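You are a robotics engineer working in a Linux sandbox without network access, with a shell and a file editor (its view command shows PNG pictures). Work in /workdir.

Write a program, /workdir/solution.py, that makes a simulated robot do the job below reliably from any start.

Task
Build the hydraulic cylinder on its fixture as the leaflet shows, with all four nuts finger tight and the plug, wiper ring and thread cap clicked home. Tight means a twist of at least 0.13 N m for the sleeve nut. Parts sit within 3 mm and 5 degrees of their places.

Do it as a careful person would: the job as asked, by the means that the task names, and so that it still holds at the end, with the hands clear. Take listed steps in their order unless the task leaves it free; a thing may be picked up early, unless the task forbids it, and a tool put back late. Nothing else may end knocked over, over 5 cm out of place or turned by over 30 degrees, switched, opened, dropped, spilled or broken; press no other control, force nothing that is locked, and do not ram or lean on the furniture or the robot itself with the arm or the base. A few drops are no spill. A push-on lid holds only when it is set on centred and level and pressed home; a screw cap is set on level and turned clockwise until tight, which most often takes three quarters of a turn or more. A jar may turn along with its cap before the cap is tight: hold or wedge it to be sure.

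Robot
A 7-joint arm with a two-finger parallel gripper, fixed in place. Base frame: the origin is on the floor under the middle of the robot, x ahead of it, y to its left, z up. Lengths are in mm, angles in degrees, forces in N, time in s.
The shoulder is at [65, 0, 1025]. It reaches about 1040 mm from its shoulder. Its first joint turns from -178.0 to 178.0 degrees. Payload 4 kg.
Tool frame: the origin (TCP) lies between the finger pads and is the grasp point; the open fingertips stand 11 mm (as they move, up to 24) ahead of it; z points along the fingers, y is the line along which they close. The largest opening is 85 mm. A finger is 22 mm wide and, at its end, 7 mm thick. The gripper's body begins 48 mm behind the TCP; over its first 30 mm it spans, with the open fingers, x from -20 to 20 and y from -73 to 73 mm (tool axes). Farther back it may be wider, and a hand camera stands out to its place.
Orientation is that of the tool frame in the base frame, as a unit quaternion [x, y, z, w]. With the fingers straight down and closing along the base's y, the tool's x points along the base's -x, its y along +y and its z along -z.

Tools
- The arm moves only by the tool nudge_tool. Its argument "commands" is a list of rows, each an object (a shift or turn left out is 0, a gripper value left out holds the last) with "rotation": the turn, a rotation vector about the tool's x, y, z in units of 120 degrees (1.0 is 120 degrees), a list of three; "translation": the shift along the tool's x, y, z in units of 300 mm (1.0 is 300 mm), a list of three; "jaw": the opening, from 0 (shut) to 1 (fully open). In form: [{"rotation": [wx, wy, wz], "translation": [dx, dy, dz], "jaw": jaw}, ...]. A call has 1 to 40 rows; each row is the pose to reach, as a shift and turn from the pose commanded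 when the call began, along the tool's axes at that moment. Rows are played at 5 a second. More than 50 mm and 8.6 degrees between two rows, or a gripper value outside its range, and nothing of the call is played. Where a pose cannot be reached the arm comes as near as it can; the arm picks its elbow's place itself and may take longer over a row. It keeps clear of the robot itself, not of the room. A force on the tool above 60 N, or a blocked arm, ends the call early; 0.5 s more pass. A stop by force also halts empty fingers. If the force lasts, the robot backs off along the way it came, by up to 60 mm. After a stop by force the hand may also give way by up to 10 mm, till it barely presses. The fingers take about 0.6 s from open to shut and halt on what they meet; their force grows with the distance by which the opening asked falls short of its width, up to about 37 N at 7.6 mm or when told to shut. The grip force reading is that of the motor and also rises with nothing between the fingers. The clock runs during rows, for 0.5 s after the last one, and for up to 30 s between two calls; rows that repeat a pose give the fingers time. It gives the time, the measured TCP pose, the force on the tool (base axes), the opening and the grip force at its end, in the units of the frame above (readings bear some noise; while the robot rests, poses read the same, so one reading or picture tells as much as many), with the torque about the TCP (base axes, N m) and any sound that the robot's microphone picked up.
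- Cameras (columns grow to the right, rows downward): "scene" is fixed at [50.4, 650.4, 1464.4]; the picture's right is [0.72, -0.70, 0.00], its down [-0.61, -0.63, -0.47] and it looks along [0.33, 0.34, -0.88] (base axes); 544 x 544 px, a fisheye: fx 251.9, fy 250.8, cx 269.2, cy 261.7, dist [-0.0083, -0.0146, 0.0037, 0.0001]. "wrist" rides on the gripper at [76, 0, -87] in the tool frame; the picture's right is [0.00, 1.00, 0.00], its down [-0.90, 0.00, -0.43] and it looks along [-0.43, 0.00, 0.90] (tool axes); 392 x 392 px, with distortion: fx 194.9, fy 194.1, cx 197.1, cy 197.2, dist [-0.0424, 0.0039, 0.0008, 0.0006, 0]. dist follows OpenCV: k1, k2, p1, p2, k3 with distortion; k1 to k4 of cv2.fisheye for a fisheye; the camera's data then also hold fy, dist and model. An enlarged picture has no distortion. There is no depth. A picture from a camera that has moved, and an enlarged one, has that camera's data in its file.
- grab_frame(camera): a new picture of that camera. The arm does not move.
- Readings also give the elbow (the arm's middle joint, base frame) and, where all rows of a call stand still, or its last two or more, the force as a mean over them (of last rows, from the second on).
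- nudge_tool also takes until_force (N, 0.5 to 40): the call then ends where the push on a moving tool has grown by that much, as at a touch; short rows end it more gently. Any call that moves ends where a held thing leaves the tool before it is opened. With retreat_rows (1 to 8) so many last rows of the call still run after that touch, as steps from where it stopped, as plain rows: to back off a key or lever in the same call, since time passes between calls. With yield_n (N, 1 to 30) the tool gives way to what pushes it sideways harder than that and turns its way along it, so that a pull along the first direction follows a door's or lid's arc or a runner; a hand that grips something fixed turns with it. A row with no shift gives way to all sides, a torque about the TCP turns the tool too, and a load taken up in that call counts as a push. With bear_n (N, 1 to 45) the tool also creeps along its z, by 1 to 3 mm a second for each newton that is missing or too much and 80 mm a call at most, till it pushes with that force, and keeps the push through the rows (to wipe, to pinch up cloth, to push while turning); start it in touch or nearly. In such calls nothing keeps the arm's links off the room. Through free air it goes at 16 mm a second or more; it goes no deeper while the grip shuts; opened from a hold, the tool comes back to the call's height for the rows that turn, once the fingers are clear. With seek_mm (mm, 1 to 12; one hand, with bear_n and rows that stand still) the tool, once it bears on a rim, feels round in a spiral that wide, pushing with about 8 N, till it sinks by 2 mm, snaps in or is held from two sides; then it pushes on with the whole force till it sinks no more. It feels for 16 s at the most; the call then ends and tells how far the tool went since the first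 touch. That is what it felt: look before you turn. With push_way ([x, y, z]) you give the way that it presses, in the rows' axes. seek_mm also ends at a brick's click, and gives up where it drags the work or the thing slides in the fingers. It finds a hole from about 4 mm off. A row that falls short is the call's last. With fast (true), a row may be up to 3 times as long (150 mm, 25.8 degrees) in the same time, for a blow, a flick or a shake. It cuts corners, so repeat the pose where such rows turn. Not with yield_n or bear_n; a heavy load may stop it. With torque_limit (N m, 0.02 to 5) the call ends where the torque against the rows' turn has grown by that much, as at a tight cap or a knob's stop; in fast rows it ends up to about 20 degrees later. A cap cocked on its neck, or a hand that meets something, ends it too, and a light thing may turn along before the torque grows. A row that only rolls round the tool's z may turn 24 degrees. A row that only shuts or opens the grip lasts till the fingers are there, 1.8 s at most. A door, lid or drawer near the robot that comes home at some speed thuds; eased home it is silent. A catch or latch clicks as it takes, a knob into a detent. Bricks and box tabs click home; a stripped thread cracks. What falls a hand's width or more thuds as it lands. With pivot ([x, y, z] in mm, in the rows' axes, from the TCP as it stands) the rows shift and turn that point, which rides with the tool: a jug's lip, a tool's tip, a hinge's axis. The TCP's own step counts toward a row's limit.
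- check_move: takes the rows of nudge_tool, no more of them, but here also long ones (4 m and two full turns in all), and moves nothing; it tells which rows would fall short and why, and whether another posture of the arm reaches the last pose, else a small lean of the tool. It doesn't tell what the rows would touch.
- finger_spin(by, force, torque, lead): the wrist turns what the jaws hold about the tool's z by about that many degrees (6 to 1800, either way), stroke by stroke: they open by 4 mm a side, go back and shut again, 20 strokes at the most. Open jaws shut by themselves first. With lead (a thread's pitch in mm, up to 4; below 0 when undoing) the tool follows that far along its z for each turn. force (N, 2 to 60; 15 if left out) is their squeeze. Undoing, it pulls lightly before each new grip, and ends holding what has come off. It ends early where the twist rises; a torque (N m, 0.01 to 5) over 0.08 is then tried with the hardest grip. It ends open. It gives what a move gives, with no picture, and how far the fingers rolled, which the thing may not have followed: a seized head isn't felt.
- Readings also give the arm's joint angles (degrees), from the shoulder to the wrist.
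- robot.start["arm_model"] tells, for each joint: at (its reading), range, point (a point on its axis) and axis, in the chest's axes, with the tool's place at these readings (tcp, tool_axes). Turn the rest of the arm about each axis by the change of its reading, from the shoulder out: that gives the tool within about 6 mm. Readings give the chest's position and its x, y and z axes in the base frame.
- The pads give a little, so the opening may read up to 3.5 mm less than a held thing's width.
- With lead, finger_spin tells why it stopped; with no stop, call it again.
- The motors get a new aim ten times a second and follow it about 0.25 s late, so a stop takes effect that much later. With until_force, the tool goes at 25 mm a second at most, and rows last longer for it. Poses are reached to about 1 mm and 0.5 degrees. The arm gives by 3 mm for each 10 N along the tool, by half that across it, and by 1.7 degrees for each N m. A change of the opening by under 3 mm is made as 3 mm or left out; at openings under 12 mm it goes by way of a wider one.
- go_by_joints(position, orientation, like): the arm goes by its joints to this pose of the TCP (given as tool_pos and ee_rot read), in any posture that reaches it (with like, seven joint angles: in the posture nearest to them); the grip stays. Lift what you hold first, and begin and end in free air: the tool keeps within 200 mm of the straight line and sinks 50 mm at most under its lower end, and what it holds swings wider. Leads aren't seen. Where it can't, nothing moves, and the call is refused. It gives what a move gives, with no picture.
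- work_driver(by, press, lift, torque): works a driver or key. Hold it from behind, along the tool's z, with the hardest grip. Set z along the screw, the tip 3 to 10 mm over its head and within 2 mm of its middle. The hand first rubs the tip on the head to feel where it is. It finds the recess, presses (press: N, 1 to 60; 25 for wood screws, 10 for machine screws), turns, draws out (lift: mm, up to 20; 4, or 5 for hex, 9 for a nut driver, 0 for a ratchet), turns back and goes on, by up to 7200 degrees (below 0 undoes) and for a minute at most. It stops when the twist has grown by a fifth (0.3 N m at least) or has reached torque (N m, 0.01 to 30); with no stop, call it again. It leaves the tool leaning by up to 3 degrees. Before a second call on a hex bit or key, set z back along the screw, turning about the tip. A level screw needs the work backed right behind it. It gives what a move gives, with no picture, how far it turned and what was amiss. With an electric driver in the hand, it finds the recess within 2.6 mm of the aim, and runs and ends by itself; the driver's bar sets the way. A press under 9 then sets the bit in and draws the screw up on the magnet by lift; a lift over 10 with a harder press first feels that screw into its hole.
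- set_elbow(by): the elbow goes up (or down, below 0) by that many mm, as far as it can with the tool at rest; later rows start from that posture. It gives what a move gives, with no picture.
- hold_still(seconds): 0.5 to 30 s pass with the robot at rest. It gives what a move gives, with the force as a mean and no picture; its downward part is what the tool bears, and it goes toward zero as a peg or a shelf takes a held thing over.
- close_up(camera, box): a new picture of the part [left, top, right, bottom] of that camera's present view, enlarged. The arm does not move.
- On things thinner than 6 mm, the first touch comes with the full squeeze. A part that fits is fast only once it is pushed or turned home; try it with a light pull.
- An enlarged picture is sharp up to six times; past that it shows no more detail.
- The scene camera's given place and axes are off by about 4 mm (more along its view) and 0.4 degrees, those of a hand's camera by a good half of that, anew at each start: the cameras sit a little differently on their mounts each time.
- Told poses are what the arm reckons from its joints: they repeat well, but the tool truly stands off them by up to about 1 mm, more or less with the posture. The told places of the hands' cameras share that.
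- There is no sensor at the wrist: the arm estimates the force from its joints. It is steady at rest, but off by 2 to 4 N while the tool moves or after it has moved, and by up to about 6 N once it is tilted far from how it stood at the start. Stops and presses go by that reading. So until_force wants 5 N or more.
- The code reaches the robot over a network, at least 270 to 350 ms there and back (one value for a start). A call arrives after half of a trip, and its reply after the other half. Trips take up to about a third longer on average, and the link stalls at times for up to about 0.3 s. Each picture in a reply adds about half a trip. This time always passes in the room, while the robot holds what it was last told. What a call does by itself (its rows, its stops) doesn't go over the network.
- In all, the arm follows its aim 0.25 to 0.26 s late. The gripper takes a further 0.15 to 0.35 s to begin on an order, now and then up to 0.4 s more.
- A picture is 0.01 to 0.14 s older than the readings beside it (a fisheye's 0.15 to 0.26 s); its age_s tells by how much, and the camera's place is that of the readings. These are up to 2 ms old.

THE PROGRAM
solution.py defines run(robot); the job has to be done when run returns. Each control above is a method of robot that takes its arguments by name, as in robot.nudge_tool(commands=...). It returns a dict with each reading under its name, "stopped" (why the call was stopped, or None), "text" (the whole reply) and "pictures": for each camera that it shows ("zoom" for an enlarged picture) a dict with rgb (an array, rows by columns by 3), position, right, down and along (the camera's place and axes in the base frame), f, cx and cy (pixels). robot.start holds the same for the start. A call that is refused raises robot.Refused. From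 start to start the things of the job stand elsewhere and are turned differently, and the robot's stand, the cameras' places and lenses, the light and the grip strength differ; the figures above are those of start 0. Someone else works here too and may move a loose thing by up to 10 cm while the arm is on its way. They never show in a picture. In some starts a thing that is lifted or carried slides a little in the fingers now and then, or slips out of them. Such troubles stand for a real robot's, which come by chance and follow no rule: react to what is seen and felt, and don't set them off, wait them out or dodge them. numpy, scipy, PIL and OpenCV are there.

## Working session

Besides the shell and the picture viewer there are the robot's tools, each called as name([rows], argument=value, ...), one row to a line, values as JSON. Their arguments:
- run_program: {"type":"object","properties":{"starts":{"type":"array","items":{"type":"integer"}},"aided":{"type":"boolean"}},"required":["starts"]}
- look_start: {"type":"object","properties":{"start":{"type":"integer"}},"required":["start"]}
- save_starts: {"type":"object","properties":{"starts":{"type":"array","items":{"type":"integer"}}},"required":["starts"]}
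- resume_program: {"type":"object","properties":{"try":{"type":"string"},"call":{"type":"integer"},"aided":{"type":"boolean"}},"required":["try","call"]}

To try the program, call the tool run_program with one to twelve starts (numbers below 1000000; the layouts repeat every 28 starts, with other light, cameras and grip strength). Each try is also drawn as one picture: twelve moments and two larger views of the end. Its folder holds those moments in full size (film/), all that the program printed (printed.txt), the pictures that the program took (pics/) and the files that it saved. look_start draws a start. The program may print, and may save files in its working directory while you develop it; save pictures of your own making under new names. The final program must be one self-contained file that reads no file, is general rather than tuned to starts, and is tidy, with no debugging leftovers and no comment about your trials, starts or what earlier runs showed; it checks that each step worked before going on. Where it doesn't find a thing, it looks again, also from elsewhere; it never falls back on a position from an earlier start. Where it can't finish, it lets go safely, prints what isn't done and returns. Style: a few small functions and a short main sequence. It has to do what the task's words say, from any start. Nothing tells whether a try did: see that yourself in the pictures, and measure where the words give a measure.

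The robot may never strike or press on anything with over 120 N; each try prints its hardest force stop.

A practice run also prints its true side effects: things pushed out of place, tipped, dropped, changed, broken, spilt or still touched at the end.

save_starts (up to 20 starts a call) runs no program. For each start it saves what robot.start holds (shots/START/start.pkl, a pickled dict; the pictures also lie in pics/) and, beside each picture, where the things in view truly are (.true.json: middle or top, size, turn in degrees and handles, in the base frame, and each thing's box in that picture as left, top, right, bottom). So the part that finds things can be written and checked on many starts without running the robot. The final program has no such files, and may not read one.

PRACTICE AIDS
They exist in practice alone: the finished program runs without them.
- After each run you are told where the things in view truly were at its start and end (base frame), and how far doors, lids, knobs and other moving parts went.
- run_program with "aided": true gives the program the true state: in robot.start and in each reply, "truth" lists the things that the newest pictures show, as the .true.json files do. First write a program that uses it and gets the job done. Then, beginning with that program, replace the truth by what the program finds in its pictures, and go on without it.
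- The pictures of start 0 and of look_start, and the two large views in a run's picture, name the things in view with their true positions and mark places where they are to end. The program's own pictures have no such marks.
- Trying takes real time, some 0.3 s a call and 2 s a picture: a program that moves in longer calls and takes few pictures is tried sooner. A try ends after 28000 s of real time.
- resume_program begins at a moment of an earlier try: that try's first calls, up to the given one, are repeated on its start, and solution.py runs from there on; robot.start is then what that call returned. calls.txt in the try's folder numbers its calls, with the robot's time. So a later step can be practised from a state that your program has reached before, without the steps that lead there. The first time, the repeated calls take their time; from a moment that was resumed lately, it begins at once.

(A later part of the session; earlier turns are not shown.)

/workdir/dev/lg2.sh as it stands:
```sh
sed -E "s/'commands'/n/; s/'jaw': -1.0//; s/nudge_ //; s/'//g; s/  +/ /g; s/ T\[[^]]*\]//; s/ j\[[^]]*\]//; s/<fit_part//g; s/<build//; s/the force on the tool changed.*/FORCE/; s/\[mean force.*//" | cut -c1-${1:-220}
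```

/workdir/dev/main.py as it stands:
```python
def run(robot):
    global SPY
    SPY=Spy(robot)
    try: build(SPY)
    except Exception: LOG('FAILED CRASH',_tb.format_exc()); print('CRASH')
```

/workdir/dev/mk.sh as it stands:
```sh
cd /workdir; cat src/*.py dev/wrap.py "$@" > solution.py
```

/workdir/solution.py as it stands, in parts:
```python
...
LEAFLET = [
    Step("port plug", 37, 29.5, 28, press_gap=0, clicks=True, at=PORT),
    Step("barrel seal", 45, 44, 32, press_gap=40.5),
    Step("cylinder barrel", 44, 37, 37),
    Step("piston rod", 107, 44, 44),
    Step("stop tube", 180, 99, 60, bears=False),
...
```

run_program(starts=[147,148,150,151,152,153,155,158,161,164,165,167])

```text
start 147: the program ran to its end; ended at 1554 s after 463 calls; force stops 0; side effects: none; picture: runs/047_start147/film.png
truly, at the start (base frame, mm): barrel seal middle [215.0, 485.0, 754.0], turned -17.0 degrees; cylinder barrel middle [212.0, 625.0, 775.0], turned 40.0 degrees; piston rod middle [354.0, 617.0, 808.0], turned -139.0 degrees; stop tube middle [327.0, 417.0, 751.0], turned 174.0 degrees; gland bush middle [240.0, 742.0, 749.0], turned -114.0 degrees; head cap middle [654.0, 94.0, 754.0], turned 34.0 degrees; sleeve nut middle [528.0, 306.0, 750.0], turned 80.0 degrees; sleeve nut middle [432.0, 238.0, 750.0], turned 142.0 degrees; sleeve nut middle [482.0, 605.0, 750.0], turned 140.0 degrees; wiper ring middle [429.0, 315.0, 745.0], turned 27.0 degrees; port plug middle [727.0, 161.0, 750.0], turned 107.0 degrees; thread cap middle [542.0, 183.0, 749.0], turned 129.0 degrees
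truly, at the end (base frame, mm): cylinder barrel middle [460.0, 474.0, 812.0], turned 9.0 degrees; piston rod middle [460.0, 474.0, 852.0], turned -161.0 degrees; head cap middle [460.0, 474.0, 870.0], turned 44.0 degrees; sleeve nut middle [459.0, 516.0, 882.0], turned -58.0 degrees; sleeve nut middle [459.0, 432.0, 882.0], turned -7.0 degrees; sleeve nut middle [502.0, 474.0, 882.0], turned -46.0 degrees; sleeve nut middle [417.0, 474.0, 882.0], turned 27.0 degrees; wiper ring middle [460.0, 474.0, 889.0], turned 41.0 degrees; port plug middle [517.0, 416.0, 779.0], turned 139.0 degrees; thread cap middle [460.0, 474.0, 916.0], turned 154.0 degrees; cylinder leaflet middle [649.0, 719.0, 873.0], turned -59.0 degrees; seal rest middle [215.0, 485.0, 746.0], turned -17.0 degrees
the sleeve nut did not sit well in the fingers; trying again
The cylinder is built.

start 148: the program ran to its end; ended at 1495 s after 427 calls; force stops 0; side effects: none; picture: runs/047_start148/film.png
truly, at the start (base frame, mm): barrel seal middle [408.0, 389.0, 754.0], turned -63.0 degrees; cylinder barrel middle [637.0, 90.0, 775.0], turned 171.0 degrees; piston rod middle [491.0, 581.0, 808.0], turned -91.0 degrees; stop tube middle [688.0, 280.0, 751.0], turned 136.0 degrees; gland bush middle [698.0, 412.0, 749.0], turned -112.0 degrees; head cap middle [736.0, -13.0, 754.0], turned -121.0 degrees; sleeve nut middle [420.0, 282.0, 750.0], turned -112.0 degrees; sleeve nut middle [637.0, 253.0, 750.0], turned 100.0 degrees; sleeve nut middle [609.0, -77.0, 750.0], turned -1.0 degrees; sleeve nut middle [466.0, -2.0, 750.0], turned -32.0 degrees; wiper ring middle [457.0, 132.0, 745.0], turned 64.0 degrees; port plug middle [573.0, 138.0, 751.0], turned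 8.0 degrees; thread cap middle [428.0, 79.0, 749.0], turned 71.0 degrees; seal rest middle [408.0, 389.0, 746.0], turned -63.0 degrees
truly, at the end (base frame, mm): cylinder barrel middle [560.0, 260.0, 812.0], turned 156.0 degrees; piston rod middle [560.0, 260.0, 852.0], turned -157.0 degrees; head cap middle [561.0, 260.0, 870.0], turned 180.0 degrees; sleeve nut middle [530.0, 230.0, 882.0], turned 9.0 degrees; sleeve nut middle [590.0, 230.0, 882.0], turned -150.0 degrees; sleeve nut middle [530.0, 290.0, 882.0], turned -82.0 degrees; sleeve nut middle [590.0, 290.0, 882.0], turned -170.0 degrees; wiper ring middle [561.0, 260.0, 889.0], turned 49.0 degrees; port plug middle [560.0, 178.0, 779.0], turned 22.0 degrees; thread cap middle [560.0, 260.0, 916.0], turned 56.0 degrees; seal rest middle [408.0, 389.0, 746.0], turned -63.0 degrees; cylinder leaflet middle [917.0, 355.0, 873.0], turned -87.0 degrees
The cylinder is built.

start 150: the program ran to its end; ended at 1426 s after 410 calls; force stops 0; side effects: none; picture: runs/047_start150/film.png
truly, at the start (base frame, mm): barrel seal middle [136.0, 588.0, 754.0], turned -59.0 degrees; cylinder barrel middle [-17.0, 569.0, 775.0], turned 156.0 degrees; piston rod middle [253.0, 771.0, 808.0], turned -31.0 degrees; stop tube middle [190.0, 379.0, 751.0], turned 131.0 degrees; gland bush middle [119.0, 753.0, 749.0], turned 30.0 degrees; head cap middle [381.0, 231.0, 754.0], turned -129.0 degrees; sleeve nut middle [201.0, 322.0, 750.0], turned 42.0 degrees; sleeve nut middle [151.0, 484.0, 750.0], turned -127.0 degrees; sleeve nut middle [509.0, 363.0, 750.0], turned 119.0 degrees; sleeve nut middle [522.0, 208.0, 750.0], turned 102.0 degrees; wiper ring middle [423.0, 345.0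, 745.0], turned -91.0 degrees; port plug middle [449.0, 442.0, 750.0], turned -64.0 degrees; thread cap middle [259.0, 366.0, 749.0], turned -175.0 degrees; seal rest middle [136.0, 588.0, 746.0], turned -59.0 degrees
truly, at the end (base frame, mm): cylinder barrel middle [282.0, 510.0, 812.0], turned 96.0 degrees; piston rod middle [283.0, 510.0, 852.0], turned -59.0 degrees; head cap middle [283.0, 510.0, 870.0], turned -135.0 degrees; sleeve nut middle [283.0, 467.0, 882.0], turned -138.0 degrees; sleeve nut middle [283.0, 552.0, 882.0], turned 50.0 degrees; sleeve nut middle [325.0, 509.0, 882.0], turned -68.0 degrees; sleeve nut middle [240.0, 509.0, 882.0], turned 22.0 degrees; wiper ring middle [283.0, 510.0, 889.0], turned -91.0 degrees; port plug middle [341.0, 451.0, 779.0], turned -64.0 degrees; thread cap middle [283.0, 510.0, 916.0], turned -160.0 degrees; seal rest middle [136.0, 588.0, 746.0], turned -59.0 degrees; cylinder leaflet middle [535.0, 653.0, 873.0], turned -48.0 degrees
The cylinder is built.

start 151: the program ran to its end; ended at 1466 s after 438 calls; force stops 0; side effects: none; picture: runs/047_start151/film.png
truly, at the start (base frame, mm): barrel seal middle [241.0, 399.0, 754.0], turned -55.0 degrees; cylinder barrel middle [598.0, 273.0, 775.0], turned -57.0 degrees; piston rod middle [499.0, 565.0, 808.0], turned 55.0 degrees; stop tube middle [310.0, 309.0, 751.0], turned 112.0 degrees; gland bush middle [309.0, 559.0, 749.0], turned 77.0 degrees; head cap middle [574.0, 468.0, 754.0], turned -67.0 degrees; sleeve nut middle [609.0, 88.0, 750.0], turned 140.0 degrees; sleeve nut middle [676.0, 136.0, 750.0], turned -123.0 degrees; sleeve nut middle [652.0, 412.0, 750.0], turned 127.0 degrees; sleeve nut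 middle [634.0, 177.0, 750.0], turned 140.0 degrees; wiper ring middle [767.0, 224.0, 745.0], turned -6.0 degrees; port plug middle [549.0, 203.0, 750.0], turned -5.0 degrees; thread cap middle [621.0, 330.0, 749.0], turned 154.0 degrees; seal rest middle [241.0, 399.0, 746.0], turned -55.0 degrees
truly, at the end (base frame, mm): cylinder barrel middle [459.0, 403.0, 812.0], turned -44.0 degrees; piston rod middle [460.0, 403.0, 852.0], turned 45.0 degrees; head cap middle [460.0, 404.0, 870.0], turned -45.0 degrees; sleeve nut middle [459.0, 361.0, 882.0], turned 56.0 degrees; sleeve nut middle [459.0, 446.0, 882.0], turned 118.0 degrees; sleeve nut middle [502.0, 403.0, 882.0], turned -46.0 degrees; sleeve nut middle [417.0, 403.0, 882.0], turned 83.0 degrees; wiper ring middle [460.0, 404.0, 889.0], turned 28.0 degrees; port plug middle [517.0, 345.0, 779.0], turned 18.0 degrees; thread cap middle [460.0, 403.0, 916.0], turned 170.0 degrees; seal rest middle [241.0, 399.0, 746.0], turned -55.0 degrees; cylinder leaflet middle [619.0, 700.0, 873.0], turned -46.0 degrees
The cylinder is built.

start 152: the program ran to its end; ended at 1690 s after 538 calls; force stops 0; side effects: none; picture: runs/047_start152/film.png
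truly, at the start (base frame, mm): barrel seal middle [265.0, 548.0, 754.0], turned -35.0 degrees; cylinder barrel middle [71.0, 603.0, 775.0], turned 163.0 degrees; piston rod middle [198.0, 588.0, 808.0], turned -73.0 degrees; stop tube middle [363.0, 596.0, 751.0], turned 140.0 degrees; gland bush middle [309.0, 671.0, 749.0], turned 15.0 degrees; head cap middle [419.0, 224.0, 754.0], turned -141.0 degrees; sleeve nut middle [479.0, 302.0, 750.0], turned 80.0 degrees; sleeve nut middle [224.0, 459.0, 750.0], turned -78.0 degrees; sleeve nut middle [446.0, 132.0, 750.0], turned 94.0 degrees; sleeve nut middle [458.0, 468.0, 750.0], turned -179.0 degrees; wiper ring middle [554.0, 362.0, 745.0], turned 84.0 degrees; port plug middle [629.0, 304.0, 750.0], turned 89.0 degrees; thread cap middle [558.0, 283.0, 749.0], turned -110.0 degrees
truly, at the end (base frame, mm): cylinder barrel middle [354.0, 438.0, 812.0], turned 118.0 degrees; piston rod middle [354.0, 439.0, 852.0], turned -103.0 degrees; head cap middle [354.0, 439.0, 870.0], turned -135.0 degrees; sleeve nut middle [396.0, 438.0, 882.0], turned -106.0 degrees; sleeve nut middle [311.0, 438.0, 882.0], turned 83.0 degrees; sleeve nut middle [354.0, 396.0, 882.0], turned -8.0 degrees; sleeve nut middle [354.0, 481.0, 882.0], turned 179.0 degrees; wiper ring middle [354.0, 439.0, 889.0], turned 98.0 degrees; port plug middle [412.0, 380.0, 779.0], turned 103.0 degrees; thread cap middle [354.0, 439.0, 916.0], turned -172.0 degrees; seal rest middle [265.0, 548.0, 746.0], turned -35.0 degrees; cylinder leaflet middle [582.0, 641.0, 873.0], turned -45.0 degrees
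the fingers did not close on the gland bush; trying again
the head cap slipped out; trying again
the sleeve nut slipped out; trying again
the sleeve nut slipped out; trying again
the thread cap slipped out; trying again
The cylinder is built.

start 153: the program ran to its end; ended at 1381 s after 396 calls; force stops 0; side effects: none; picture: runs/047_start153/film.png
truly, at the start (base frame, mm): barrel seal middle [199.0, 487.0, 754.0], turned -43.0 degrees; cylinder barrel middle [363.0, 779.0, 775.0], turned -81.0 degrees; piston rod middle [288.0, 401.0, 808.0], turned -140.0 degrees; stop tube middle [233.0, 628.0, 751.0], turned 179.0 degrees; gland bush middle [454.0, 591.0, 749.0], turned 40.0 degrees; head cap middle [515.0, 247.0, 754.0], turned 72.0 degrees; sleeve nut middle [560.0, 348.0, 750.0], turned -58.0 degrees; sleeve nut middle [608.0, 357.0, 750.0], turned 138.0 degrees; wiper ring middle [592.0, 182.0, 745.0], turned 21.0 degrees; port plug middle [658.0, 300.0, 750.0], turned -50.0 degrees; thread cap middle [652.0, 167.0, 749.0], turned -91.0 degrees; seal rest middle [199.0, 487.0, 746.0], turned -43.0 degrees
truly, at the end (base frame, mm): piston rod middle [424.0, 439.0, 852.0], turned -160.0 degrees; head cap middle [424.0, 439.0, 870.0], turned 45.0 degrees; sleeve nut middle [382.0, 439.0, 882.0], turned -156.0 degrees; sleeve nut middle [424.0, 481.0, 882.0], turned -63.0 degrees; sleeve nut middle [467.0, 439.0, 882.0], turned -109.0 degrees; sleeve nut middle [424.0, 396.0, 882.0], turned -7.0 degrees; wiper ring middle [424.0, 439.0, 889.0], turned 49.0 degrees; port plug middle [482.0, 381.0, 779.0], turned -34.0 degrees; thread cap middle [424.0, 439.0, 916.0], turned -59.0 degrees; seal rest middle [200.0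, 487.0, 746.0], turned -43.0 degrees; cylinder leaflet middle [719.0, 590.0, 873.0], turned -39.0 degrees
The cylinder is built.

start 155: the program ran to its end; ended at 1466 s after 427 calls; force stops 0; side effects: none; picture: runs/047_start155/film.png
truly, at the start (base frame, mm): barrel seal middle [180.0, 618.0, 754.0], turned -62.0 degrees; cylinder barrel middle [480.0, 598.0, 775.0], turned 121.0 degrees; piston rod middle [130.0, 675.0, 808.0], turned 171.0 degrees; stop tube middle [394.0, 722.0, 751.0], turned 157.0 degrees; gland bush middle [269.0, 511.0, 749.0], turned 69.0 degrees; head cap middle [603.0, 390.0, 754.0], turned -69.0 degrees; sleeve nut middle [370.0, 306.0, 750.0], turned 78.0 degrees; sleeve nut middle [535.0, 518.0, 750.0], turned 11.0 degrees; sleeve nut middle [277.0, 589.0, 750.0], turned 2.0 degrees; sleeve nut middle [464.0, 355.0, 750.0], turned -177.0 degrees; wiper ring middle [557.0, 312.0, 745.0], turned 45.0 degrees; port plug middle [568.0, 243.0, 750.0], turned 55.0 degrees; seal rest middle [180.0, 618.0, 746.0], turned -62.0 degrees
truly, at the end (base frame, mm): cylinder barrel middle [389.0, 545.0, 812.0], turned 122.0 degrees; piston rod middle [389.0, 545.0, 852.0], turned 127.0 degrees; head cap middle [389.0, 545.0, 870.0], turned -46.0 degrees; sleeve nut middle [431.0, 545.0, 882.0], turned -105.0 degrees; sleeve nut middle [389.0, 587.0, 882.0], turned -118.0 degrees; sleeve nut middle [389.0, 502.0, 882.0], turned 173.0 degrees; sleeve nut middle [346.0, 545.0, 882.0], turned 88.0 degrees; wiper ring middle [389.0, 545.0, 889.0], turned 60.0 degrees; port plug middle [447.0, 487.0, 779.0], turned 70.0 degrees; thread cap middle [389.0, 545.0, 916.0], turned -58.0 degrees; seal rest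 middle [180.0, 618.0, 746.0], turned -62.0 degrees; cylinder leaflet middle [636.0, 741.0, 873.0], turned -42.0 degrees
The cylinder is built.

start 158: the program ran to its end; ended at 1417 s after 399 calls; force stops 0; side effects: none; picture: runs/047_start158/film.png
truly, at the start (base frame, mm): barrel seal middle [274.0, 294.0, 754.0], turned -56.0 degrees; cylinder barrel middle [286.0, 605.0, 775.0], turned 49.0 degrees; piston rod middle [414.0, 504.0, 808.0], turned 97.0 degrees; stop tube middle [504.0, 435.0, 751.0], turned 14.0 degrees; gland bush middle [140.0, 562.0, 749.0], turned -75.0 degrees; head cap middle [622.0, 218.0, 754.0], turned 74.0 degrees; sleeve nut middle [402.0, 250.0, 750.0], turned 62.0 degrees; sleeve nut middle [814.0, 302.0, 750.0], turned -138.0 degrees; sleeve nut middle [534.0, 253.0, 750.0], turned -87.0 degrees; sleeve nut middle [597.0, 390.0, 750.0], turned -5.0 degrees; wiper ring middle [708.0, 88.0, 745.0], turned -140.0 degrees; port plug middle [517.0, 161.0, 750.0], turned -180.0 degrees; thread cap middle [502.0, 120.0, 749.0], turned -140.0 degrees; seal rest middle [274.0, 294.0, 746.0], turned -56.0 degrees
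truly, at the end (base frame, mm): cylinder barrel middle [424.0, 368.0, 812.0], turned 19.0 degrees; piston rod middle [424.0, 368.0, 852.0], turned 87.0 degrees; head cap middle [425.0, 368.0, 870.0], turned 135.0 degrees; sleeve nut middle [382.0, 368.0, 882.0], turned -30.0 degrees; sleeve nut middle [424.0, 410.0, 882.0], turned 2.0 degrees; sleeve nut middle [424.0, 325.0, 882.0], turned 175.0 degrees; sleeve nut middle [467.0, 368.0, 882.0], turned -165.0 degrees; wiper ring middle [425.0, 368.0, 889.0], turned -110.0 degrees; port plug middle [482.0, 310.0, 779.0], turned -165.0 degrees; thread cap middle [424.0, 368.0, 916.0], turned -109.0 degrees; seal rest middle [274.0, 294.0, 746.0], turned -56.0 degrees; cylinder leaflet middle [587.0, 691.0, 873.0], turned -42.0 degrees
The cylinder is built.

start 161: the program ran to its end; ended at 1712 s after 550 calls; force stops 0; side effects: none; picture: runs/047_start161/film.png
truly, at the start (base frame, mm): barrel seal middle [474.0, 597.0, 754.0], turned -80.0 degrees; cylinder barrel middle [389.0, 493.0, 775.0], turned 68.0 degrees; piston rod middle [644.0, 434.0, 808.0], turned 88.0 degrees; stop tube middle [359.0, 314.0, 751.0], turned -148.0 degrees; gland bush middle [436.0, 737.0, 749.0], turned 32.0 degrees; head cap middle [418.0, 151.0, 754.0], turned -20.0 degrees; sleeve nut middle [325.0, 387.0, 750.0], turned 126.0 degrees; sleeve nut middle [469.0, 525.0, 750.0], turned -20.0 degrees; sleeve nut middle [667.0, 50.0, 750.0], turned -2.0 degrees; sleeve nut middle [611.0, 371.0, 750.0], turned 23.0 degrees; wiper ring middle [369.0, 2.0, 745.0], turned -166.0 degrees; port plug middle [580.0, 261.0, 750.0], turned 28.0 degrees; thread cap middle [601.0, 220.0, 749.0], turned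 94.0 degrees; cylinder leaflet middle [798.0, 331.0, 873.0], turned -85.0 degrees; seal rest middle [474.0, 597.0, 746.0], turned -80.0 degrees
truly, at the end (base frame, mm): cylinder barrel middle [510.0, 410.0, 812.0], turned 6.0 degrees; piston rod middle [511.0, 410.0, 852.0], turned 78.0 degrees; head cap middle [511.0, 410.0, 870.0], turned -91.0 degrees; sleeve nut middle [480.0, 380.0, 882.0], turned -49.0 degrees; sleeve nut middle [540.0, 380.0, 882.0], turned 25.0 degrees; sleeve nut middle [480.0, 440.0, 882.0], turned 159.0 degrees; sleeve nut middle [540.0, 440.0, 882.0], turned -109.0 degrees; wiper ring middle [511.0, 410.0, 889.0], turned -165.0 degrees; port plug middle [510.0, 328.0, 779.0], turned 43.0 degrees; thread cap middle [511.0, 410.0, 916.0], turned 67.0 degrees; seal rest middle [474.0, 598.0, 746.0], turned -82.0 degrees; cylinder leaflet middle [798.0, 331.0, 873.0], turned -85.0 degrees
the fingers did not close on the barrel seal; trying again
the fingers did not close on the barrel seal; trying again
the piston rod slipped out; trying again
the fingers did not close on the stop tube; trying again
The cylinder is built.

start 164: the program ran to its end; ended at 1469 s after 441 calls; force stops 0; side effects: none; picture: runs/047_start164/film.png
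truly, at the start (base frame, mm): barrel seal middle [427.0, 464.0, 754.0], turned -109.0 degrees; cylinder barrel middle [542.0, 467.0, 775.0], turned -132.0 degrees; piston rod middle [533.0, 576.0, 808.0], turned 146.0 degrees; stop tube middle [331.0, 302.0, 751.0], turned -2.0 degrees; gland bush middle [712.0, 423.0, 749.0], turned 108.0 degrees; head cap middle [373.0, 213.0, 754.0], turned -164.0 degrees; sleeve nut middle [713.0, 21.0, 750.0], turned 80.0 degrees; sleeve nut middle [400.0, 2.0, 750.0], turned -45.0 degrees; sleeve nut middle [498.0, 131.0, 750.0], turned 114.0 degrees; sleeve nut middle [615.0, 236.0, 750.0], turned -68.0 degrees; wiper ring middle [481.0, 68.0, 745.0], turned -31.0 degrees; port plug middle [544.0, -13.0, 750.0], turned -72.0 degrees; thread cap middle [456.0, -15.0, 749.0], turned -8.0 degrees
truly, at the end (base frame, mm): piston rod middle [510.0, 310.0, 852.0], turned 104.0 degrees; head cap middle [511.0, 310.0, 870.0], turned 180.0 degrees; sleeve nut middle [540.0, 280.0, 882.0], turned -152.0 degrees; sleeve nut middle [480.0, 340.0, 882.0], turned -140.0 degrees; sleeve nut middle [480.0, 280.0, 882.0], turned -53.0 degrees; sleeve nut middle [540.0, 340.0, 882.0], turned 136.0 degrees; wiper ring middle [511.0, 310.0, 889.0], turned -44.0 degrees; port plug middle [510.0, 228.0, 779.0], turned -81.0 degrees; thread cap middle [510.0, 310.0, 916.0], turned -9.0 degrees; seal rest middle [427.0, 464.0, 746.0], turned -109.0 degrees; cylinder leaflet middle [867.0, 209.0, 873.0], turned -92.0 degrees
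the gland bush slipped out; trying again
The cylinder is built.

start 165: the program ran to its end; ended at 1674 s after 500 calls; force stops 0; side effects: none; picture: runs/047_start165/film.png
truly, at the start (base frame, mm): barrel seal middle [428.0, 488.0, 754.0], turned -100.0 degrees; cylinder barrel middle [332.0, 720.0, 775.0], turned 8.0 degrees; piston rod middle [513.0, 555.0, 808.0], turned -131.0 degrees; stop tube middle [590.0, 384.0, 751.0], turned -7.0 degrees; gland bush middle [613.0, 547.0, 749.0], turned -161.0 degrees; head cap middle [547.0, 173.0, 754.0], turned -169.0 degrees; sleeve nut middle [680.0, 158.0, 750.0], turned -15.0 degrees; sleeve nut middle [416.0, 30.0, 750.0], turned -66.0 degrees; sleeve nut middle [363.0, 344.0, 750.0], turned 145.0 degrees; sleeve nut middle [435.0, 148.0, 750.0], turned 12.0 degrees; wiper ring middle [367.0, -15.0, 745.0], turned -40.0 degrees; port plug middle [638.0, 281.0, 750.0], turned 55.0 degrees; thread cap middle [307.0, 315.0, 749.0], turned -154.0 degrees; seal rest middle [428.0, 488.0, 746.0], turned -100.0 degrees
truly, at the end (base frame, mm): cylinder barrel middle [460.0, 360.0, 812.0], turned -70.0 degrees; piston rod middle [461.0, 360.0, 852.0], turned 177.0 degrees; head cap middle [460.0, 360.0, 870.0], turned 180.0 degrees; sleeve nut middle [490.0, 330.0, 882.0], turned -92.0 degrees; sleeve nut middle [430.0, 330.0, 882.0], turned 125.0 degrees; sleeve nut middle [490.0, 390.0, 882.0], turned -44.0 degrees; sleeve nut middle [430.0, 390.0, 882.0], turned -142.0 degrees; wiper ring middle [461.0, 360.0, 889.0], turned -42.0 degrees; port plug middle [460.0, 278.0, 779.0], turned -97.0 degrees; thread cap middle [461.0, 360.0, 916.0], turned 158.0 degrees; seal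 rest middle [427.0, 487.0, 746.0], turned -100.0 degrees; cylinder leaflet middle [788.0, 428.0, 873.0], turned -93.0 degrees
the fingers did not close on the barrel seal; trying again
the sleeve nut is not where it was; trying again
The cylinder is built.

start 167: the program ran to its end; ended at 1592 s after 478 calls; force stops 0; side effects: none; picture: runs/047_start167/film.png
truly, at the start (base frame, mm): barrel seal middle [588.0, 441.0, 754.0], turned -58.0 degrees; cylinder barrel middle [724.0, 367.0, 775.0], turned -126.0 degrees; piston rod middle [527.0, 547.0, 808.0], turned 73.0 degrees; stop tube middle [639.0, 371.0, 751.0], turned 120.0 degrees; gland bush middle [624.0, 530.0, 749.0], turned -174.0 degrees; head cap middle [644.0, -45.0, 754.0], turned -7.0 degrees; sleeve nut middle [498.0, 169.0, 750.0], turned 115.0 degrees; sleeve nut middle [727.0, -153.0, 750.0], turned -18.0 degrees; sleeve nut middle [585.0, 43.0, 750.0], turned 120.0 degrees; sleeve nut middle [718.0, 166.0, 750.0], turned 175.0 degrees; wiper ring middle [781.0, -101.0, 745.0], turned 20.0 degrees; port plug middle [561.0, 1.0, 750.0], turned 33.0 degrees; thread cap middle [494.0, 52.0, 749.0], turned 111.0 degrees
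truly, at the end (base frame, mm): cylinder barrel middle [610.0, 210.0, 812.0], turned -154.0 degrees; piston rod middle [611.0, 210.0, 852.0], turned 26.0 degrees; head cap middle [611.0, 210.0, 870.0], turned 0.0 degrees; sleeve nut middle [580.0, 240.0, 882.0], turned 41.0 degrees; sleeve nut middle [580.0, 180.0, 882.0], turned -171.0 degrees; sleeve nut middle [640.0, 240.0, 882.0], turned -45.0 degrees; sleeve nut middle [640.0, 180.0, 882.0], turned -31.0 degrees; wiper ring middle [611.0, 210.0, 889.0], turned 32.0 degrees; port plug middle [610.0, 128.0, 779.0], turned 17.0 degrees; thread cap middle [611.0, 210.0, 916.0], turned 111.0 degrees; seal rest middle [588.0, 441.0, 746.0], turned -58.0 degrees; cylinder leaflet middle [947.0, 141.0, 873.0], turned -88.0 degrees
the sleeve nut is not where it was; trying again
The cylinder is built.
```

View /workdir/runs/047_start164/film.png

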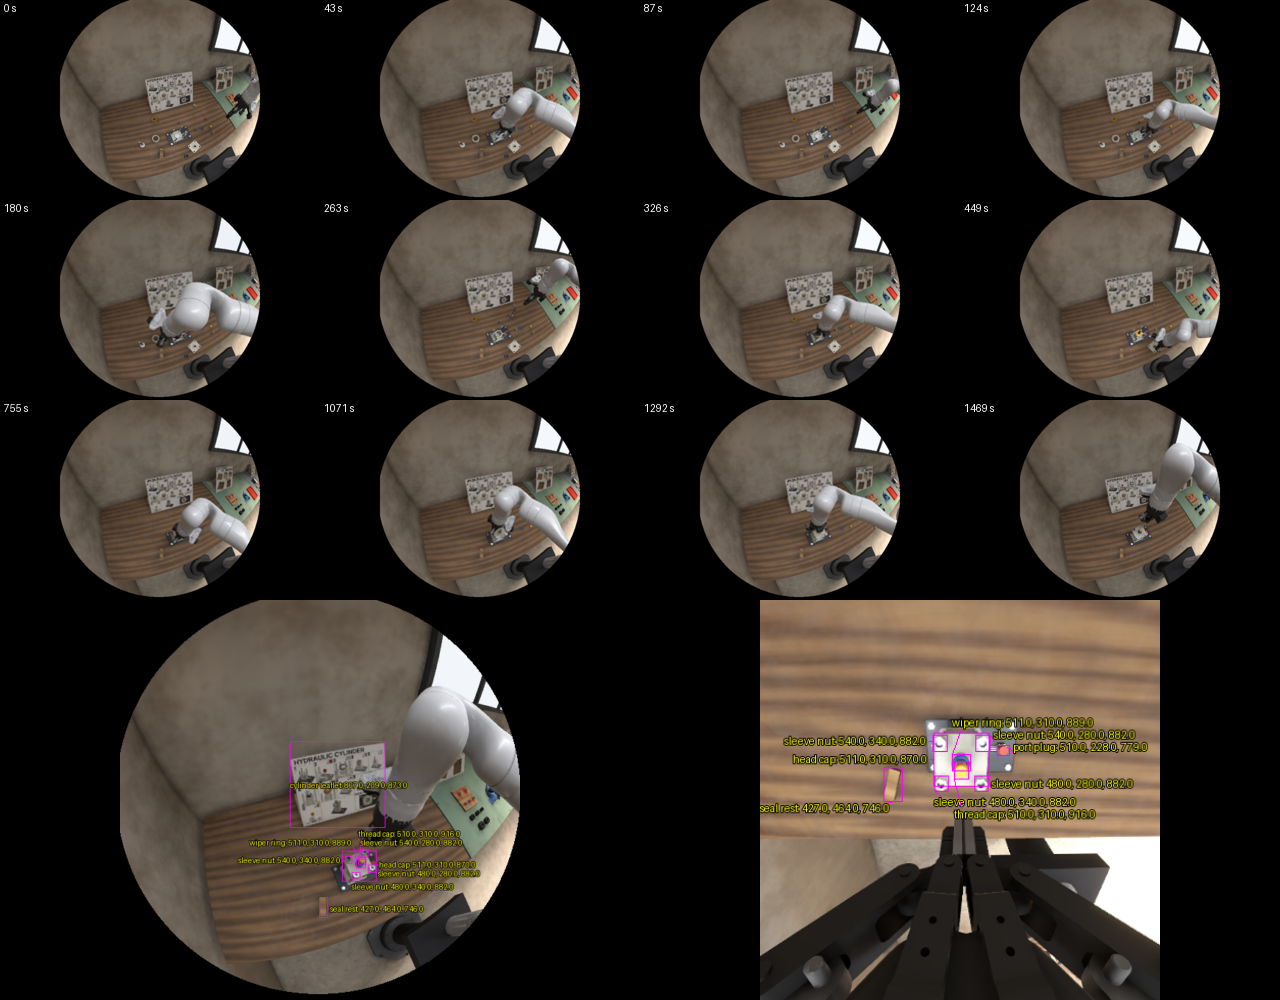

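```bash
cd /workdir && ls runs/047_start161 runs/047_start161/film; ls runs/047_start161/pics | wc -l; sed -n 1,110p runs/047_start161/calls.txt | cut -c1-150
```

```text
runs/047_start161:
calls.txt
film
film.png
pics
printed.txt
solution.py

runs/047_start161/film:
00_0s.png
01_43s.png
02_95s.png
03_135s.png
04_196s.png
05_311s.png
06_442s.png
07_724s.png
08_956s.png
09_1179s.png
10_1477s.png
11_1712s.png
330
1 7.9 s go_by_joints
2 8.2 s close_up
3 11.2 s nudge_tool
4 11.5 s close_up
5 16.5 s nudge_tool
6 16.8 s close_up
7 18.6 s set_elbow
8 21.4 s nudge_tool
9 21.7 s close_up
10 24.9 s nudge_tool
11 25.2 s close_up
12 28.4 s nudge_tool
13 28.7 s close_up
14 30.2 s set_elbow
15 33.0 s nudge_tool
16 33.3 s close_up
17 38.0 s set_elbow
18 43.5 s nudge_tool
19 45.9 s nudge_tool
20 48.3 s nudge_tool
21 49.5 s nudge_tool
22 55.8 s nudge_tool
23 56.1 s close_up
24 59.5 s nudge_tool
25 59.8 s close_up
26 64.8 s nudge_tool
27 65.1 s close_up
28 67.6 s set_elbow
29 70.0 s nudge_tool
30 70.2 s close_up
31 77.0 s set_elbow
32 79.7 s nudge_tool
33 79.9 s close_up
34 83.2 s nudge_tool
35 83.5 s close_up
36 87.9 s nudge_tool
37 88.2 s close_up
38 89.2 s close_up
39 91.3 s nudge_tool
40 91.6 s close_up
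41 95.2 s nudge_tool
42 95.5 s close_up
43 99.0 s nudge_tool
44 100.8 s nudge_tool
45 101.1 s close_up
46 103.3 s nudge_tool
47 104.7 s set_elbow
48 107.7 s nudge_tool
49 108.0 s close_up
50 108.5 s close_up
51 110.3 s nudge_tool
52 113.8 s nudge_tool
53 115.6 s nudge_tool
54 117.6 s nudge_tool
55 120.0 s nudge_tool
56 121.0 s nudge_tool
57 124.5 s nudge_tool
58 125.7 s nudge_tool
59 127.0 s nudge_tool
60 128.2 s nudge_tool
61 129.3 s nudge_tool
62 130.6 s nudge_tool
63 132.0 s nudge_tool
64 135.2 s nudge_tool
65 135.5 s close_up
66 138.0 s close_up
67 140.1 s nudge_tool
68 140.4 s close_up
69 145.4 s nudge_tool
70 145.7 s close_up
71 149.7 s nudge_tool
72 151.7 s nudge_tool
73 153.3 s nudge_tool
74 155.3 s nudge_tool
75 158.1 s nudge_tool
76 158.4 s close_up
77 161.0 s close_up
78 163.1 s nudge_tool
79 163.4 s close_up
80 169.2 s nudge_tool
81 169.4 s close_up
82 173.4 s nudge_tool
83 175.4 s nudge_tool
84 177.2 s nudge_tool
85 179.2 s nudge_tool
86 181.2 s set_elbow
87 184.2 s nudge_tool
88 184.5 s close_up
89 187.1 s close_up
90 189.2 s nudge_tool
91 189.5 s close_up
92 196.1 s nudge_tool
93 196.3 s close_up
94 200.6 s nudge_tool
95 202.4 s nudge_tool
96 202.7 s close_up
97 204.8 s nudge_tool
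98 206.4 s set_elbow
99 211.8 s nudge_tool
100 216.0 s nudge_tool
101 217.6 s nudge_tool
102 219.6 s nudge_tool
103 221.3 s set_elbow
104 225.0 s nudge_tool
105 225.3 s close_up
106 229.3 s close_up
107 231.0 s set_elbow
108 232.9 s nudge_tool
109 233.2 s close_up
110 236.8 s nudge_tool
```

```bash
cd /workdir && cat > dev/e26.py <<'EOF'
del LEAFLET[6:]
EOF
sh dev/mk.sh dev/aid.py dev/e26.py dev/main.py && python3 -m py_compile solution.py && echo ok
```

```text
ok
```

run_program(starts=[161,165,152], aided=true)

```text
start 161: the program ran to its end; ended at 525 s after 264 calls; force stops 0; side effects: none; picture: runs/048_start161/film.png
truly, at the start (base frame, mm): barrel seal middle [474.0, 597.0, 754.0], turned -80.0 degrees; cylinder barrel middle [389.0, 493.0, 775.0], turned 68.0 degrees; piston rod middle [644.0, 434.0, 808.0], turned 88.0 degrees; stop tube middle [359.0, 314.0, 751.0], turned -148.0 degrees; gland bush middle [436.0, 737.0, 749.0], turned 32.0 degrees; head cap middle [418.0, 151.0, 754.0], turned -20.0 degrees; sleeve nut middle [325.0, 387.0, 750.0], turned 126.0 degrees; sleeve nut middle [469.0, 525.0, 750.0], turned -20.0 degrees; sleeve nut middle [667.0, 50.0, 750.0], turned -2.0 degrees; sleeve nut middle [611.0, 371.0, 750.0], turned 23.0 degrees; wiper ring middle [369.0, 2.0, 745.0], turned -166.0 degrees; port plug middle [580.0, 261.0, 750.0], turned 28.0 degrees; thread cap middle [601.0, 220.0, 749.0], turned 94.0 degrees; cylinder leaflet middle [798.0, 331.0, 873.0], turned -85.0 degrees; seal rest middle [474.0, 597.0, 746.0], turned -80.0 degrees
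truly, at the end (base frame, mm): barrel seal middle [510.0, 410.0, 775.0], turned -170.0 degrees; cylinder barrel middle [510.0, 410.0, 812.0], turned 10.0 degrees; piston rod middle [510.0, 410.0, 852.0], turned 43.0 degrees; gland bush middle [511.0, 411.0, 848.0], turned -96.0 degrees; head cap middle [418.0, 151.0, 754.0], turned -20.0 degrees; sleeve nut middle [325.0, 387.0, 750.0], turned 126.0 degrees; sleeve nut middle [469.0, 525.0, 750.0], turned -20.0 degrees; sleeve nut middle [667.0, 50.0, 750.0], turned -2.0 degrees; sleeve nut middle [611.0, 371.0, 750.0], turned 23.0 degrees; wiper ring middle [369.0, 2.0, 745.0], turned -166.0 degrees; port plug middle [510.0, 328.0, 779.0], turned 8.0 degrees; thread cap middle [601.0, 220.0, 749.0], turned 94.0 degrees; seal rest middle [472.0, 598.0, 746.0], turned -83.0 degrees; cylinder leaflet middle [798.0, 331.0, 873.0], turned -85.0 degrees
the fingers did not close on the port plug; trying again
the fingers did not close on the barrel seal; trying again
The cylinder is built.

start 165: the program ran to its end; ended at 489 s after 234 calls; force stops 0; side effects: none; picture: runs/048_start165/film.png
truly, at the start (base frame, mm): barrel seal middle [428.0, 488.0, 754.0], turned -100.0 degrees; cylinder barrel middle [332.0, 720.0, 775.0], turned 8.0 degrees; piston rod middle [513.0, 555.0, 808.0], turned -131.0 degrees; stop tube middle [590.0, 384.0, 751.0], turned -7.0 degrees; gland bush middle [613.0, 547.0, 749.0], turned -161.0 degrees; head cap middle [547.0, 173.0, 754.0], turned -169.0 degrees; sleeve nut middle [680.0, 158.0, 750.0], turned -15.0 degrees; sleeve nut middle [416.0, 30.0, 750.0], turned -66.0 degrees; sleeve nut middle [363.0, 344.0, 750.0], turned 145.0 degrees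; sleeve nut middle [435.0, 148.0, 750.0], turned 12.0 degrees; wiper ring middle [367.0, -15.0, 745.0], turned -40.0 degrees; port plug middle [638.0, 281.0, 750.0], turned 55.0 degrees; thread cap middle [307.0, 315.0, 749.0], turned -154.0 degrees; seal rest middle [428.0, 488.0, 746.0], turned -100.0 degrees
truly, at the end (base frame, mm): barrel seal middle [460.0, 360.0, 775.0], turned 113.0 degrees; cylinder barrel middle [460.0, 360.0, 812.0], turned -72.0 degrees; piston rod middle [460.0, 360.0, 852.0], turned 170.0 degrees; gland bush middle [460.0, 361.0, 848.0], turned 77.0 degrees; head cap middle [547.0, 174.0, 754.0], turned -169.0 degrees; sleeve nut middle [680.0, 158.0, 750.0], turned -15.0 degrees; sleeve nut middle [416.0, 30.0, 750.0], turned -66.0 degrees; sleeve nut middle [363.0, 344.0, 750.0], turned 145.0 degrees; sleeve nut middle [435.0, 148.0, 750.0], turned 12.0 degrees; wiper ring middle [367.0, -15.0, 745.0], turned -40.0 degrees; port plug middle [460.0, 278.0, 779.0], turned -96.0 degrees; thread cap middle [307.0, 315.0, 749.0], turned -154.0 degrees; seal rest middle [427.0, 488.0, 746.0], turned -101.0 degrees; cylinder leaflet middle [788.0, 428.0, 873.0], turned -93.0 degrees
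the fingers did not close on the barrel seal; trying again
The cylinder is built.

start 152: the program ran to its end; ended at 416 s after 204 calls; force stops 0; side effects: none; picture: runs/048_start152/film.png
truly, at the start (base frame, mm): barrel seal middle [265.0, 548.0, 754.0], turned -35.0 degrees; cylinder barrel middle [71.0, 603.0, 775.0], turned 163.0 degrees; piston rod middle [198.0, 588.0, 808.0], turned -73.0 degrees; stop tube middle [363.0, 596.0, 751.0], turned 140.0 degrees; gland bush middle [309.0, 671.0, 749.0], turned 15.0 degrees; head cap middle [419.0, 224.0, 754.0], turned -141.0 degrees; sleeve nut middle [479.0, 302.0, 750.0], turned 80.0 degrees; sleeve nut middle [224.0, 459.0, 750.0], turned -78.0 degrees; sleeve nut middle [446.0, 132.0, 750.0], turned 94.0 degrees; sleeve nut middle [458.0, 468.0, 750.0], turned -179.0 degrees; wiper ring middle [554.0, 362.0, 745.0], turned 84.0 degrees; port plug middle [629.0, 304.0, 750.0], turned 89.0 degrees; thread cap middle [558.0, 283.0, 749.0], turned -110.0 degrees
truly, at the end (base frame, mm): barrel seal middle [354.0, 439.0, 774.0], turned -100.0 degrees; cylinder barrel middle [354.0, 439.0, 812.0], turned 116.0 degrees; piston rod middle [354.0, 439.0, 852.0], turned -95.0 degrees; gland bush middle [354.0, 439.0, 847.0], turned -2.0 degrees; head cap middle [419.0, 224.0, 754.0], turned -141.0 degrees; sleeve nut middle [479.0, 302.0, 750.0], turned 80.0 degrees; sleeve nut middle [224.0, 459.0, 750.0], turned -78.0 degrees; sleeve nut middle [446.0, 132.0, 750.0], turned 94.0 degrees; sleeve nut middle [458.0, 468.0, 750.0], turned -179.0 degrees; wiper ring middle [554.0, 362.0, 745.0], turned 84.0 degrees; port plug middle [412.0, 380.0, 779.0], turned 104.0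 degrees; thread cap middle [558.0, 283.0, 749.0], turned -110.0 degrees; seal rest middle [265.0, 548.0, 746.0], turned -35.0 degrees; cylinder leaflet middle [582.0, 641.0, 873.0], turned -45.0 degrees
the barrel seal slipped out; trying again
The cylinder is built.
```

```bash
cd /workdir && cp dev/final_v3.py solution.py; for s in 161 165; do echo == $s; grep -B11 -A1 "LOST the fingers" runs/048_start$s/log.txt | sed -E "s/'commands'/n/; s/'jaw': -1.0//; s/nudge_ //; s/'//g; s/  +/ /g; s/ T\[[^]]*\]//; s/<fit_part//g; s/<build//; s/<fetch<set_on//; s/the force on the tool changed.*/FORCE/; s/\[mean force.*//" | cut -c1-260; done
```

```text
== 161
39 89.0 travel<face<measure<find<fetch {n: 4, d: [117.4, 0.1, 32.0], jaw: 85.0} p[642.9, 292.5, 969.7] yaw26.6 z[-0.3 -0.2] F[0.4, -0.9, -1.1] g85.2/0.0 j[33, 54, 22, 36, -17, 92, 6] 
40 close_up look<look_at<measure<find {camera: wrist, box: [164, 162, 228, 226]}
 measured port plug [(0, 0.83), (65, 0.35), (90, 0.25), (180, 0.23)] true (0, [-0.4, -0.3, 0.2]) at [149.0, 70.0, 11.0]
 plan port plug 0 turn -42 lean 0 0 w 18.8 0 False 0 r 581 11.6
41 92.7 travel<take {n: 10, d: [-70.2, 0.1, 140.6], jaw: 31.8} p[580.2, 260.6, 829.9] yaw-14.8 z[0. 0.1] F[-0.9, 0.7, -0.3] g31.6/0.1 j[41, 50, 29, 74, -25, 61, -24] 
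42 close_up look<look_at<take {camera: wrist, box: [164, 158, 228, 222]}
 sight port plug [-0.1, 0.2, -0.0] 0.68
43 96.6 take {n: 8, until_force: 12, d: [-0.3, -0.1, 55.1], } p[579.5, 261.5, 774.9] yaw-14.7 z[0.1 0.1] F[1.7, 1.5, 0.9] g31.6/0.0 j[41, 55, 28, 76, -28, 55, -22] 
44 98.4 jaws<take {n: 3, d: [0.0, -0.0, 0.0], jaw: 0.0} p[579.5, 261.4, 774.9] yaw-14.7 z[0.1 0.1] F[1.8, 1.5, 0.9] g0.0/34.9 j[41, 55, 28, 77, -28, 55, -22] 
45 100.2 jaws<let_go<take {n: 3, d: [0.0, -0.0, 0.0], jaw: 27.8} p[579.5, 261.4, 774.9] yaw-14.7 z[0.1 0.1] F[1.8, 1.4, 0.8] g27.9/0.1 j[41, 55, 28, 77, -28, 55, -22] 
46 102.2 let_go<take {n: 6, d: [0.0, 0.0, -60.0], } p[579.4, 261.7, 834.7] yaw-14.7 z[0.1 0.1] F[1.5, -0.8, -0.6] g27.9/0.1 j[42, 50, 29, 74, -25, 62, -24] 
 LOST the fingers did not close on the port plug
47 103.5 set_el travel<face<inspect<find {by: 300} p[579.8, 261.5, 835.2] yaw-14.7 z[0.1 0.1] F[1.3, 0.4, -0.5] g27.9/0.1 j[38, 49, 23, 74, -20, 61, -27] [out of reach, approached as far as the arm can: row 1]
--
79 157.6 travel<face<measure<find<fetch {n: 5, d: [-163.9, -0.2, 20.2], jaw: 85.0} p[354.3, 425.4, 937.1] yaw55.5 z[11. 16.4] F[0.8, 1.3, -2.1] g85.2/0.2 j[59, 22, 5, 104, -4, 34, 4] 
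80 close_up look<look_at<measure<find {camera: wrist, box: [162, 25, 232, 95]}
 measured barrel seal [(0, 0.34), (0, 0.71), (16, 0.45), (22, 0.46), (28, 0.36)] true (0, [0.1, 0.0, 0.2]) at [-187.0, -36.0, 15.0]
 plan barrel seal 0 turn -26 lean 32 0 w 7.6 0 False 0 r 727 2.9
81 162.8 travel<take {n: 8, d: [132.1, -36.7, 158.0], jaw: 16.6} p[426.0, 593.2, 834.4] yaw29.6 z[26.4 15.2] F[0.2, 2.7, 0.2] g16.4/0.1 j[80, 51, 25, 82, 0, 24, -38] 
82 close_up look<look_at<take {camera: wrist, box: [176, 149, 258, 231]}
 sight barrel seal [-0.1, -0.0, 0.0] 0.79
83 167.0 take {n: 9, until_force: 12, d: [-0.3, 0.0, 64.8], } p[455.3, 609.9, 778.9] yaw29.8 z[26.2 15.1] F[-0.8, 2.4, 1.2] g16.4/0.0 j[76, 58, 23, 76, -1, 22, -37] 
84 169.0 jaws<take {n: 3, d: [0.0, -0.0, 0.0], jaw: 0.0} p[455.1, 609.8, 779.1] yaw29.7 z[26.2 15.2] F[-0.4, 3.0, 2.3] g4.0/40.0 j[76, 58, 23, 76, -1, 22, -37] 
85 170.6 jaws<let_go<take {n: 3, d: [0.0, 0.0, -0.0], jaw: 12.6} p[455.1, 609.8, 779.1] yaw29.7 z[26.2 15.2] F[-0.5, 2.5, 2.1] g12.7/0.1 j[76, 58, 23, 76, -1, 22, -37] 
86 172.8 let_go<take {n: 6, d: [0.0, 0.0, -60.0], } p[427.3, 594.0, 830.1] yaw29.7 z[26.2 15.2] F[0.9, 0.6, 0.1] g12.7/0.0 j[80, 51, 25, 82, 0, 24, -38] 
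 LOST the fingers did not close on the barrel seal
87 175.6 travel<face<inspect<find<fetch {n: 10, d: [78.2, 42.4, -134.3], jaw: 85.0} p[444.0, 555.0, 984.7] yaw55.1 z[5.7 8.4] F[2.4, 1.0, 0.5] g84.9/0.0 j[58, 47, 8, 48, -6, 76, 3] 
== 165
65 141.8 travel<face<measure<find<fetch {n: 5, d: [-165.5, 0.1, 26.7], jaw: 85.0} p[301.2, 320.6, 930.4] yaw52.8 z[11.9 16. ] F[-0.9, -0.1, -0.2] g85.2/0.1 j[54, 9, 2, 125, -1, 25, 1] 
66 close_up look<look_at<measure<find {camera: wrist, box: [164, 28, 232, 96]}
 measured barrel seal [(0, 0.39), (0, 0.81), (16, 0.49), (22, 0.42), (28, 0.43)] true (0, [0.1, -0.1, -0.1]) at [-128.0, -32.0, 15.0]
 plan barrel seal 0 turn -38 lean 32 0 w 7.6 0 False 0 r 611 3.0
67 149.1 travel<take {n: 9, d: [142.7, -43.0, 155.1], jaw: 16.6} p[380.5, 496.5, 833.8] yaw14.9 z[29.5 8.1] F[-0.8, -1.2, -2.0] g16.4/0.0 j[94, 46, 38, 100, -1, 21, -54] 
68 close_up look<look_at<take {camera: wrist, box: [178, 152, 260, 234]}
 sight barrel seal [-0.2, -0.2, 0.0] 0.78
69 153.3 take {n: 9, until_force: 12, d: [-0.4, 0.2, 64.7], } p[414.0, 504.9, 778.3] yaw14.9 z[29.4 8. ] F[-0.9, -1.4, 0.5] g16.4/0.0 j[88, 54, 34, 96, -3, 16, -53] 
70 155.5 jaws<take {n: 3, d: [0.0, -0.0, 0.0], jaw: 0.0} p[413.8, 505.0, 778.8] yaw15.0 z[29.4 8.1] F[-0.8, -1.4, 1.2] g4.0/46.6 j[88, 53, 34, 96, -3, 16, -53] 
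71 157.3 jaws<let_go<take {n: 3, d: [0.0, -0.0, 0.0], jaw: 12.6} p[413.8, 505.0, 778.8] yaw14.9 z[29.4 8.1] F[-1.0, -1.4, 0.9] g12.8/0.1 j[88, 53, 34, 96, -3, 16, -53] 
72 159.4 let_go<take {n: 6, d: [-0.0, 0.0, -60.0], } p[383.3, 496.3, 829.5] yaw14.9 z[29.4 8.1] F[-0.3, -1.6, 0.4] g12.8/0.1 j[93, 47, 37, 100, -2, 20, -54] 
 LOST the fingers did not close on the barrel seal
73 162.2 set_el travel<face<inspect<find {by: 300} p[383.0, 496.4, 829.6] yaw14.9 z[29.5 8. ] F[-0.9, -1.0, 1.4] g12.8/0.0 j[76, 42, 9, 99, 47, 28, -95] [out of reach, approached as far as the arm can: row 1]
```

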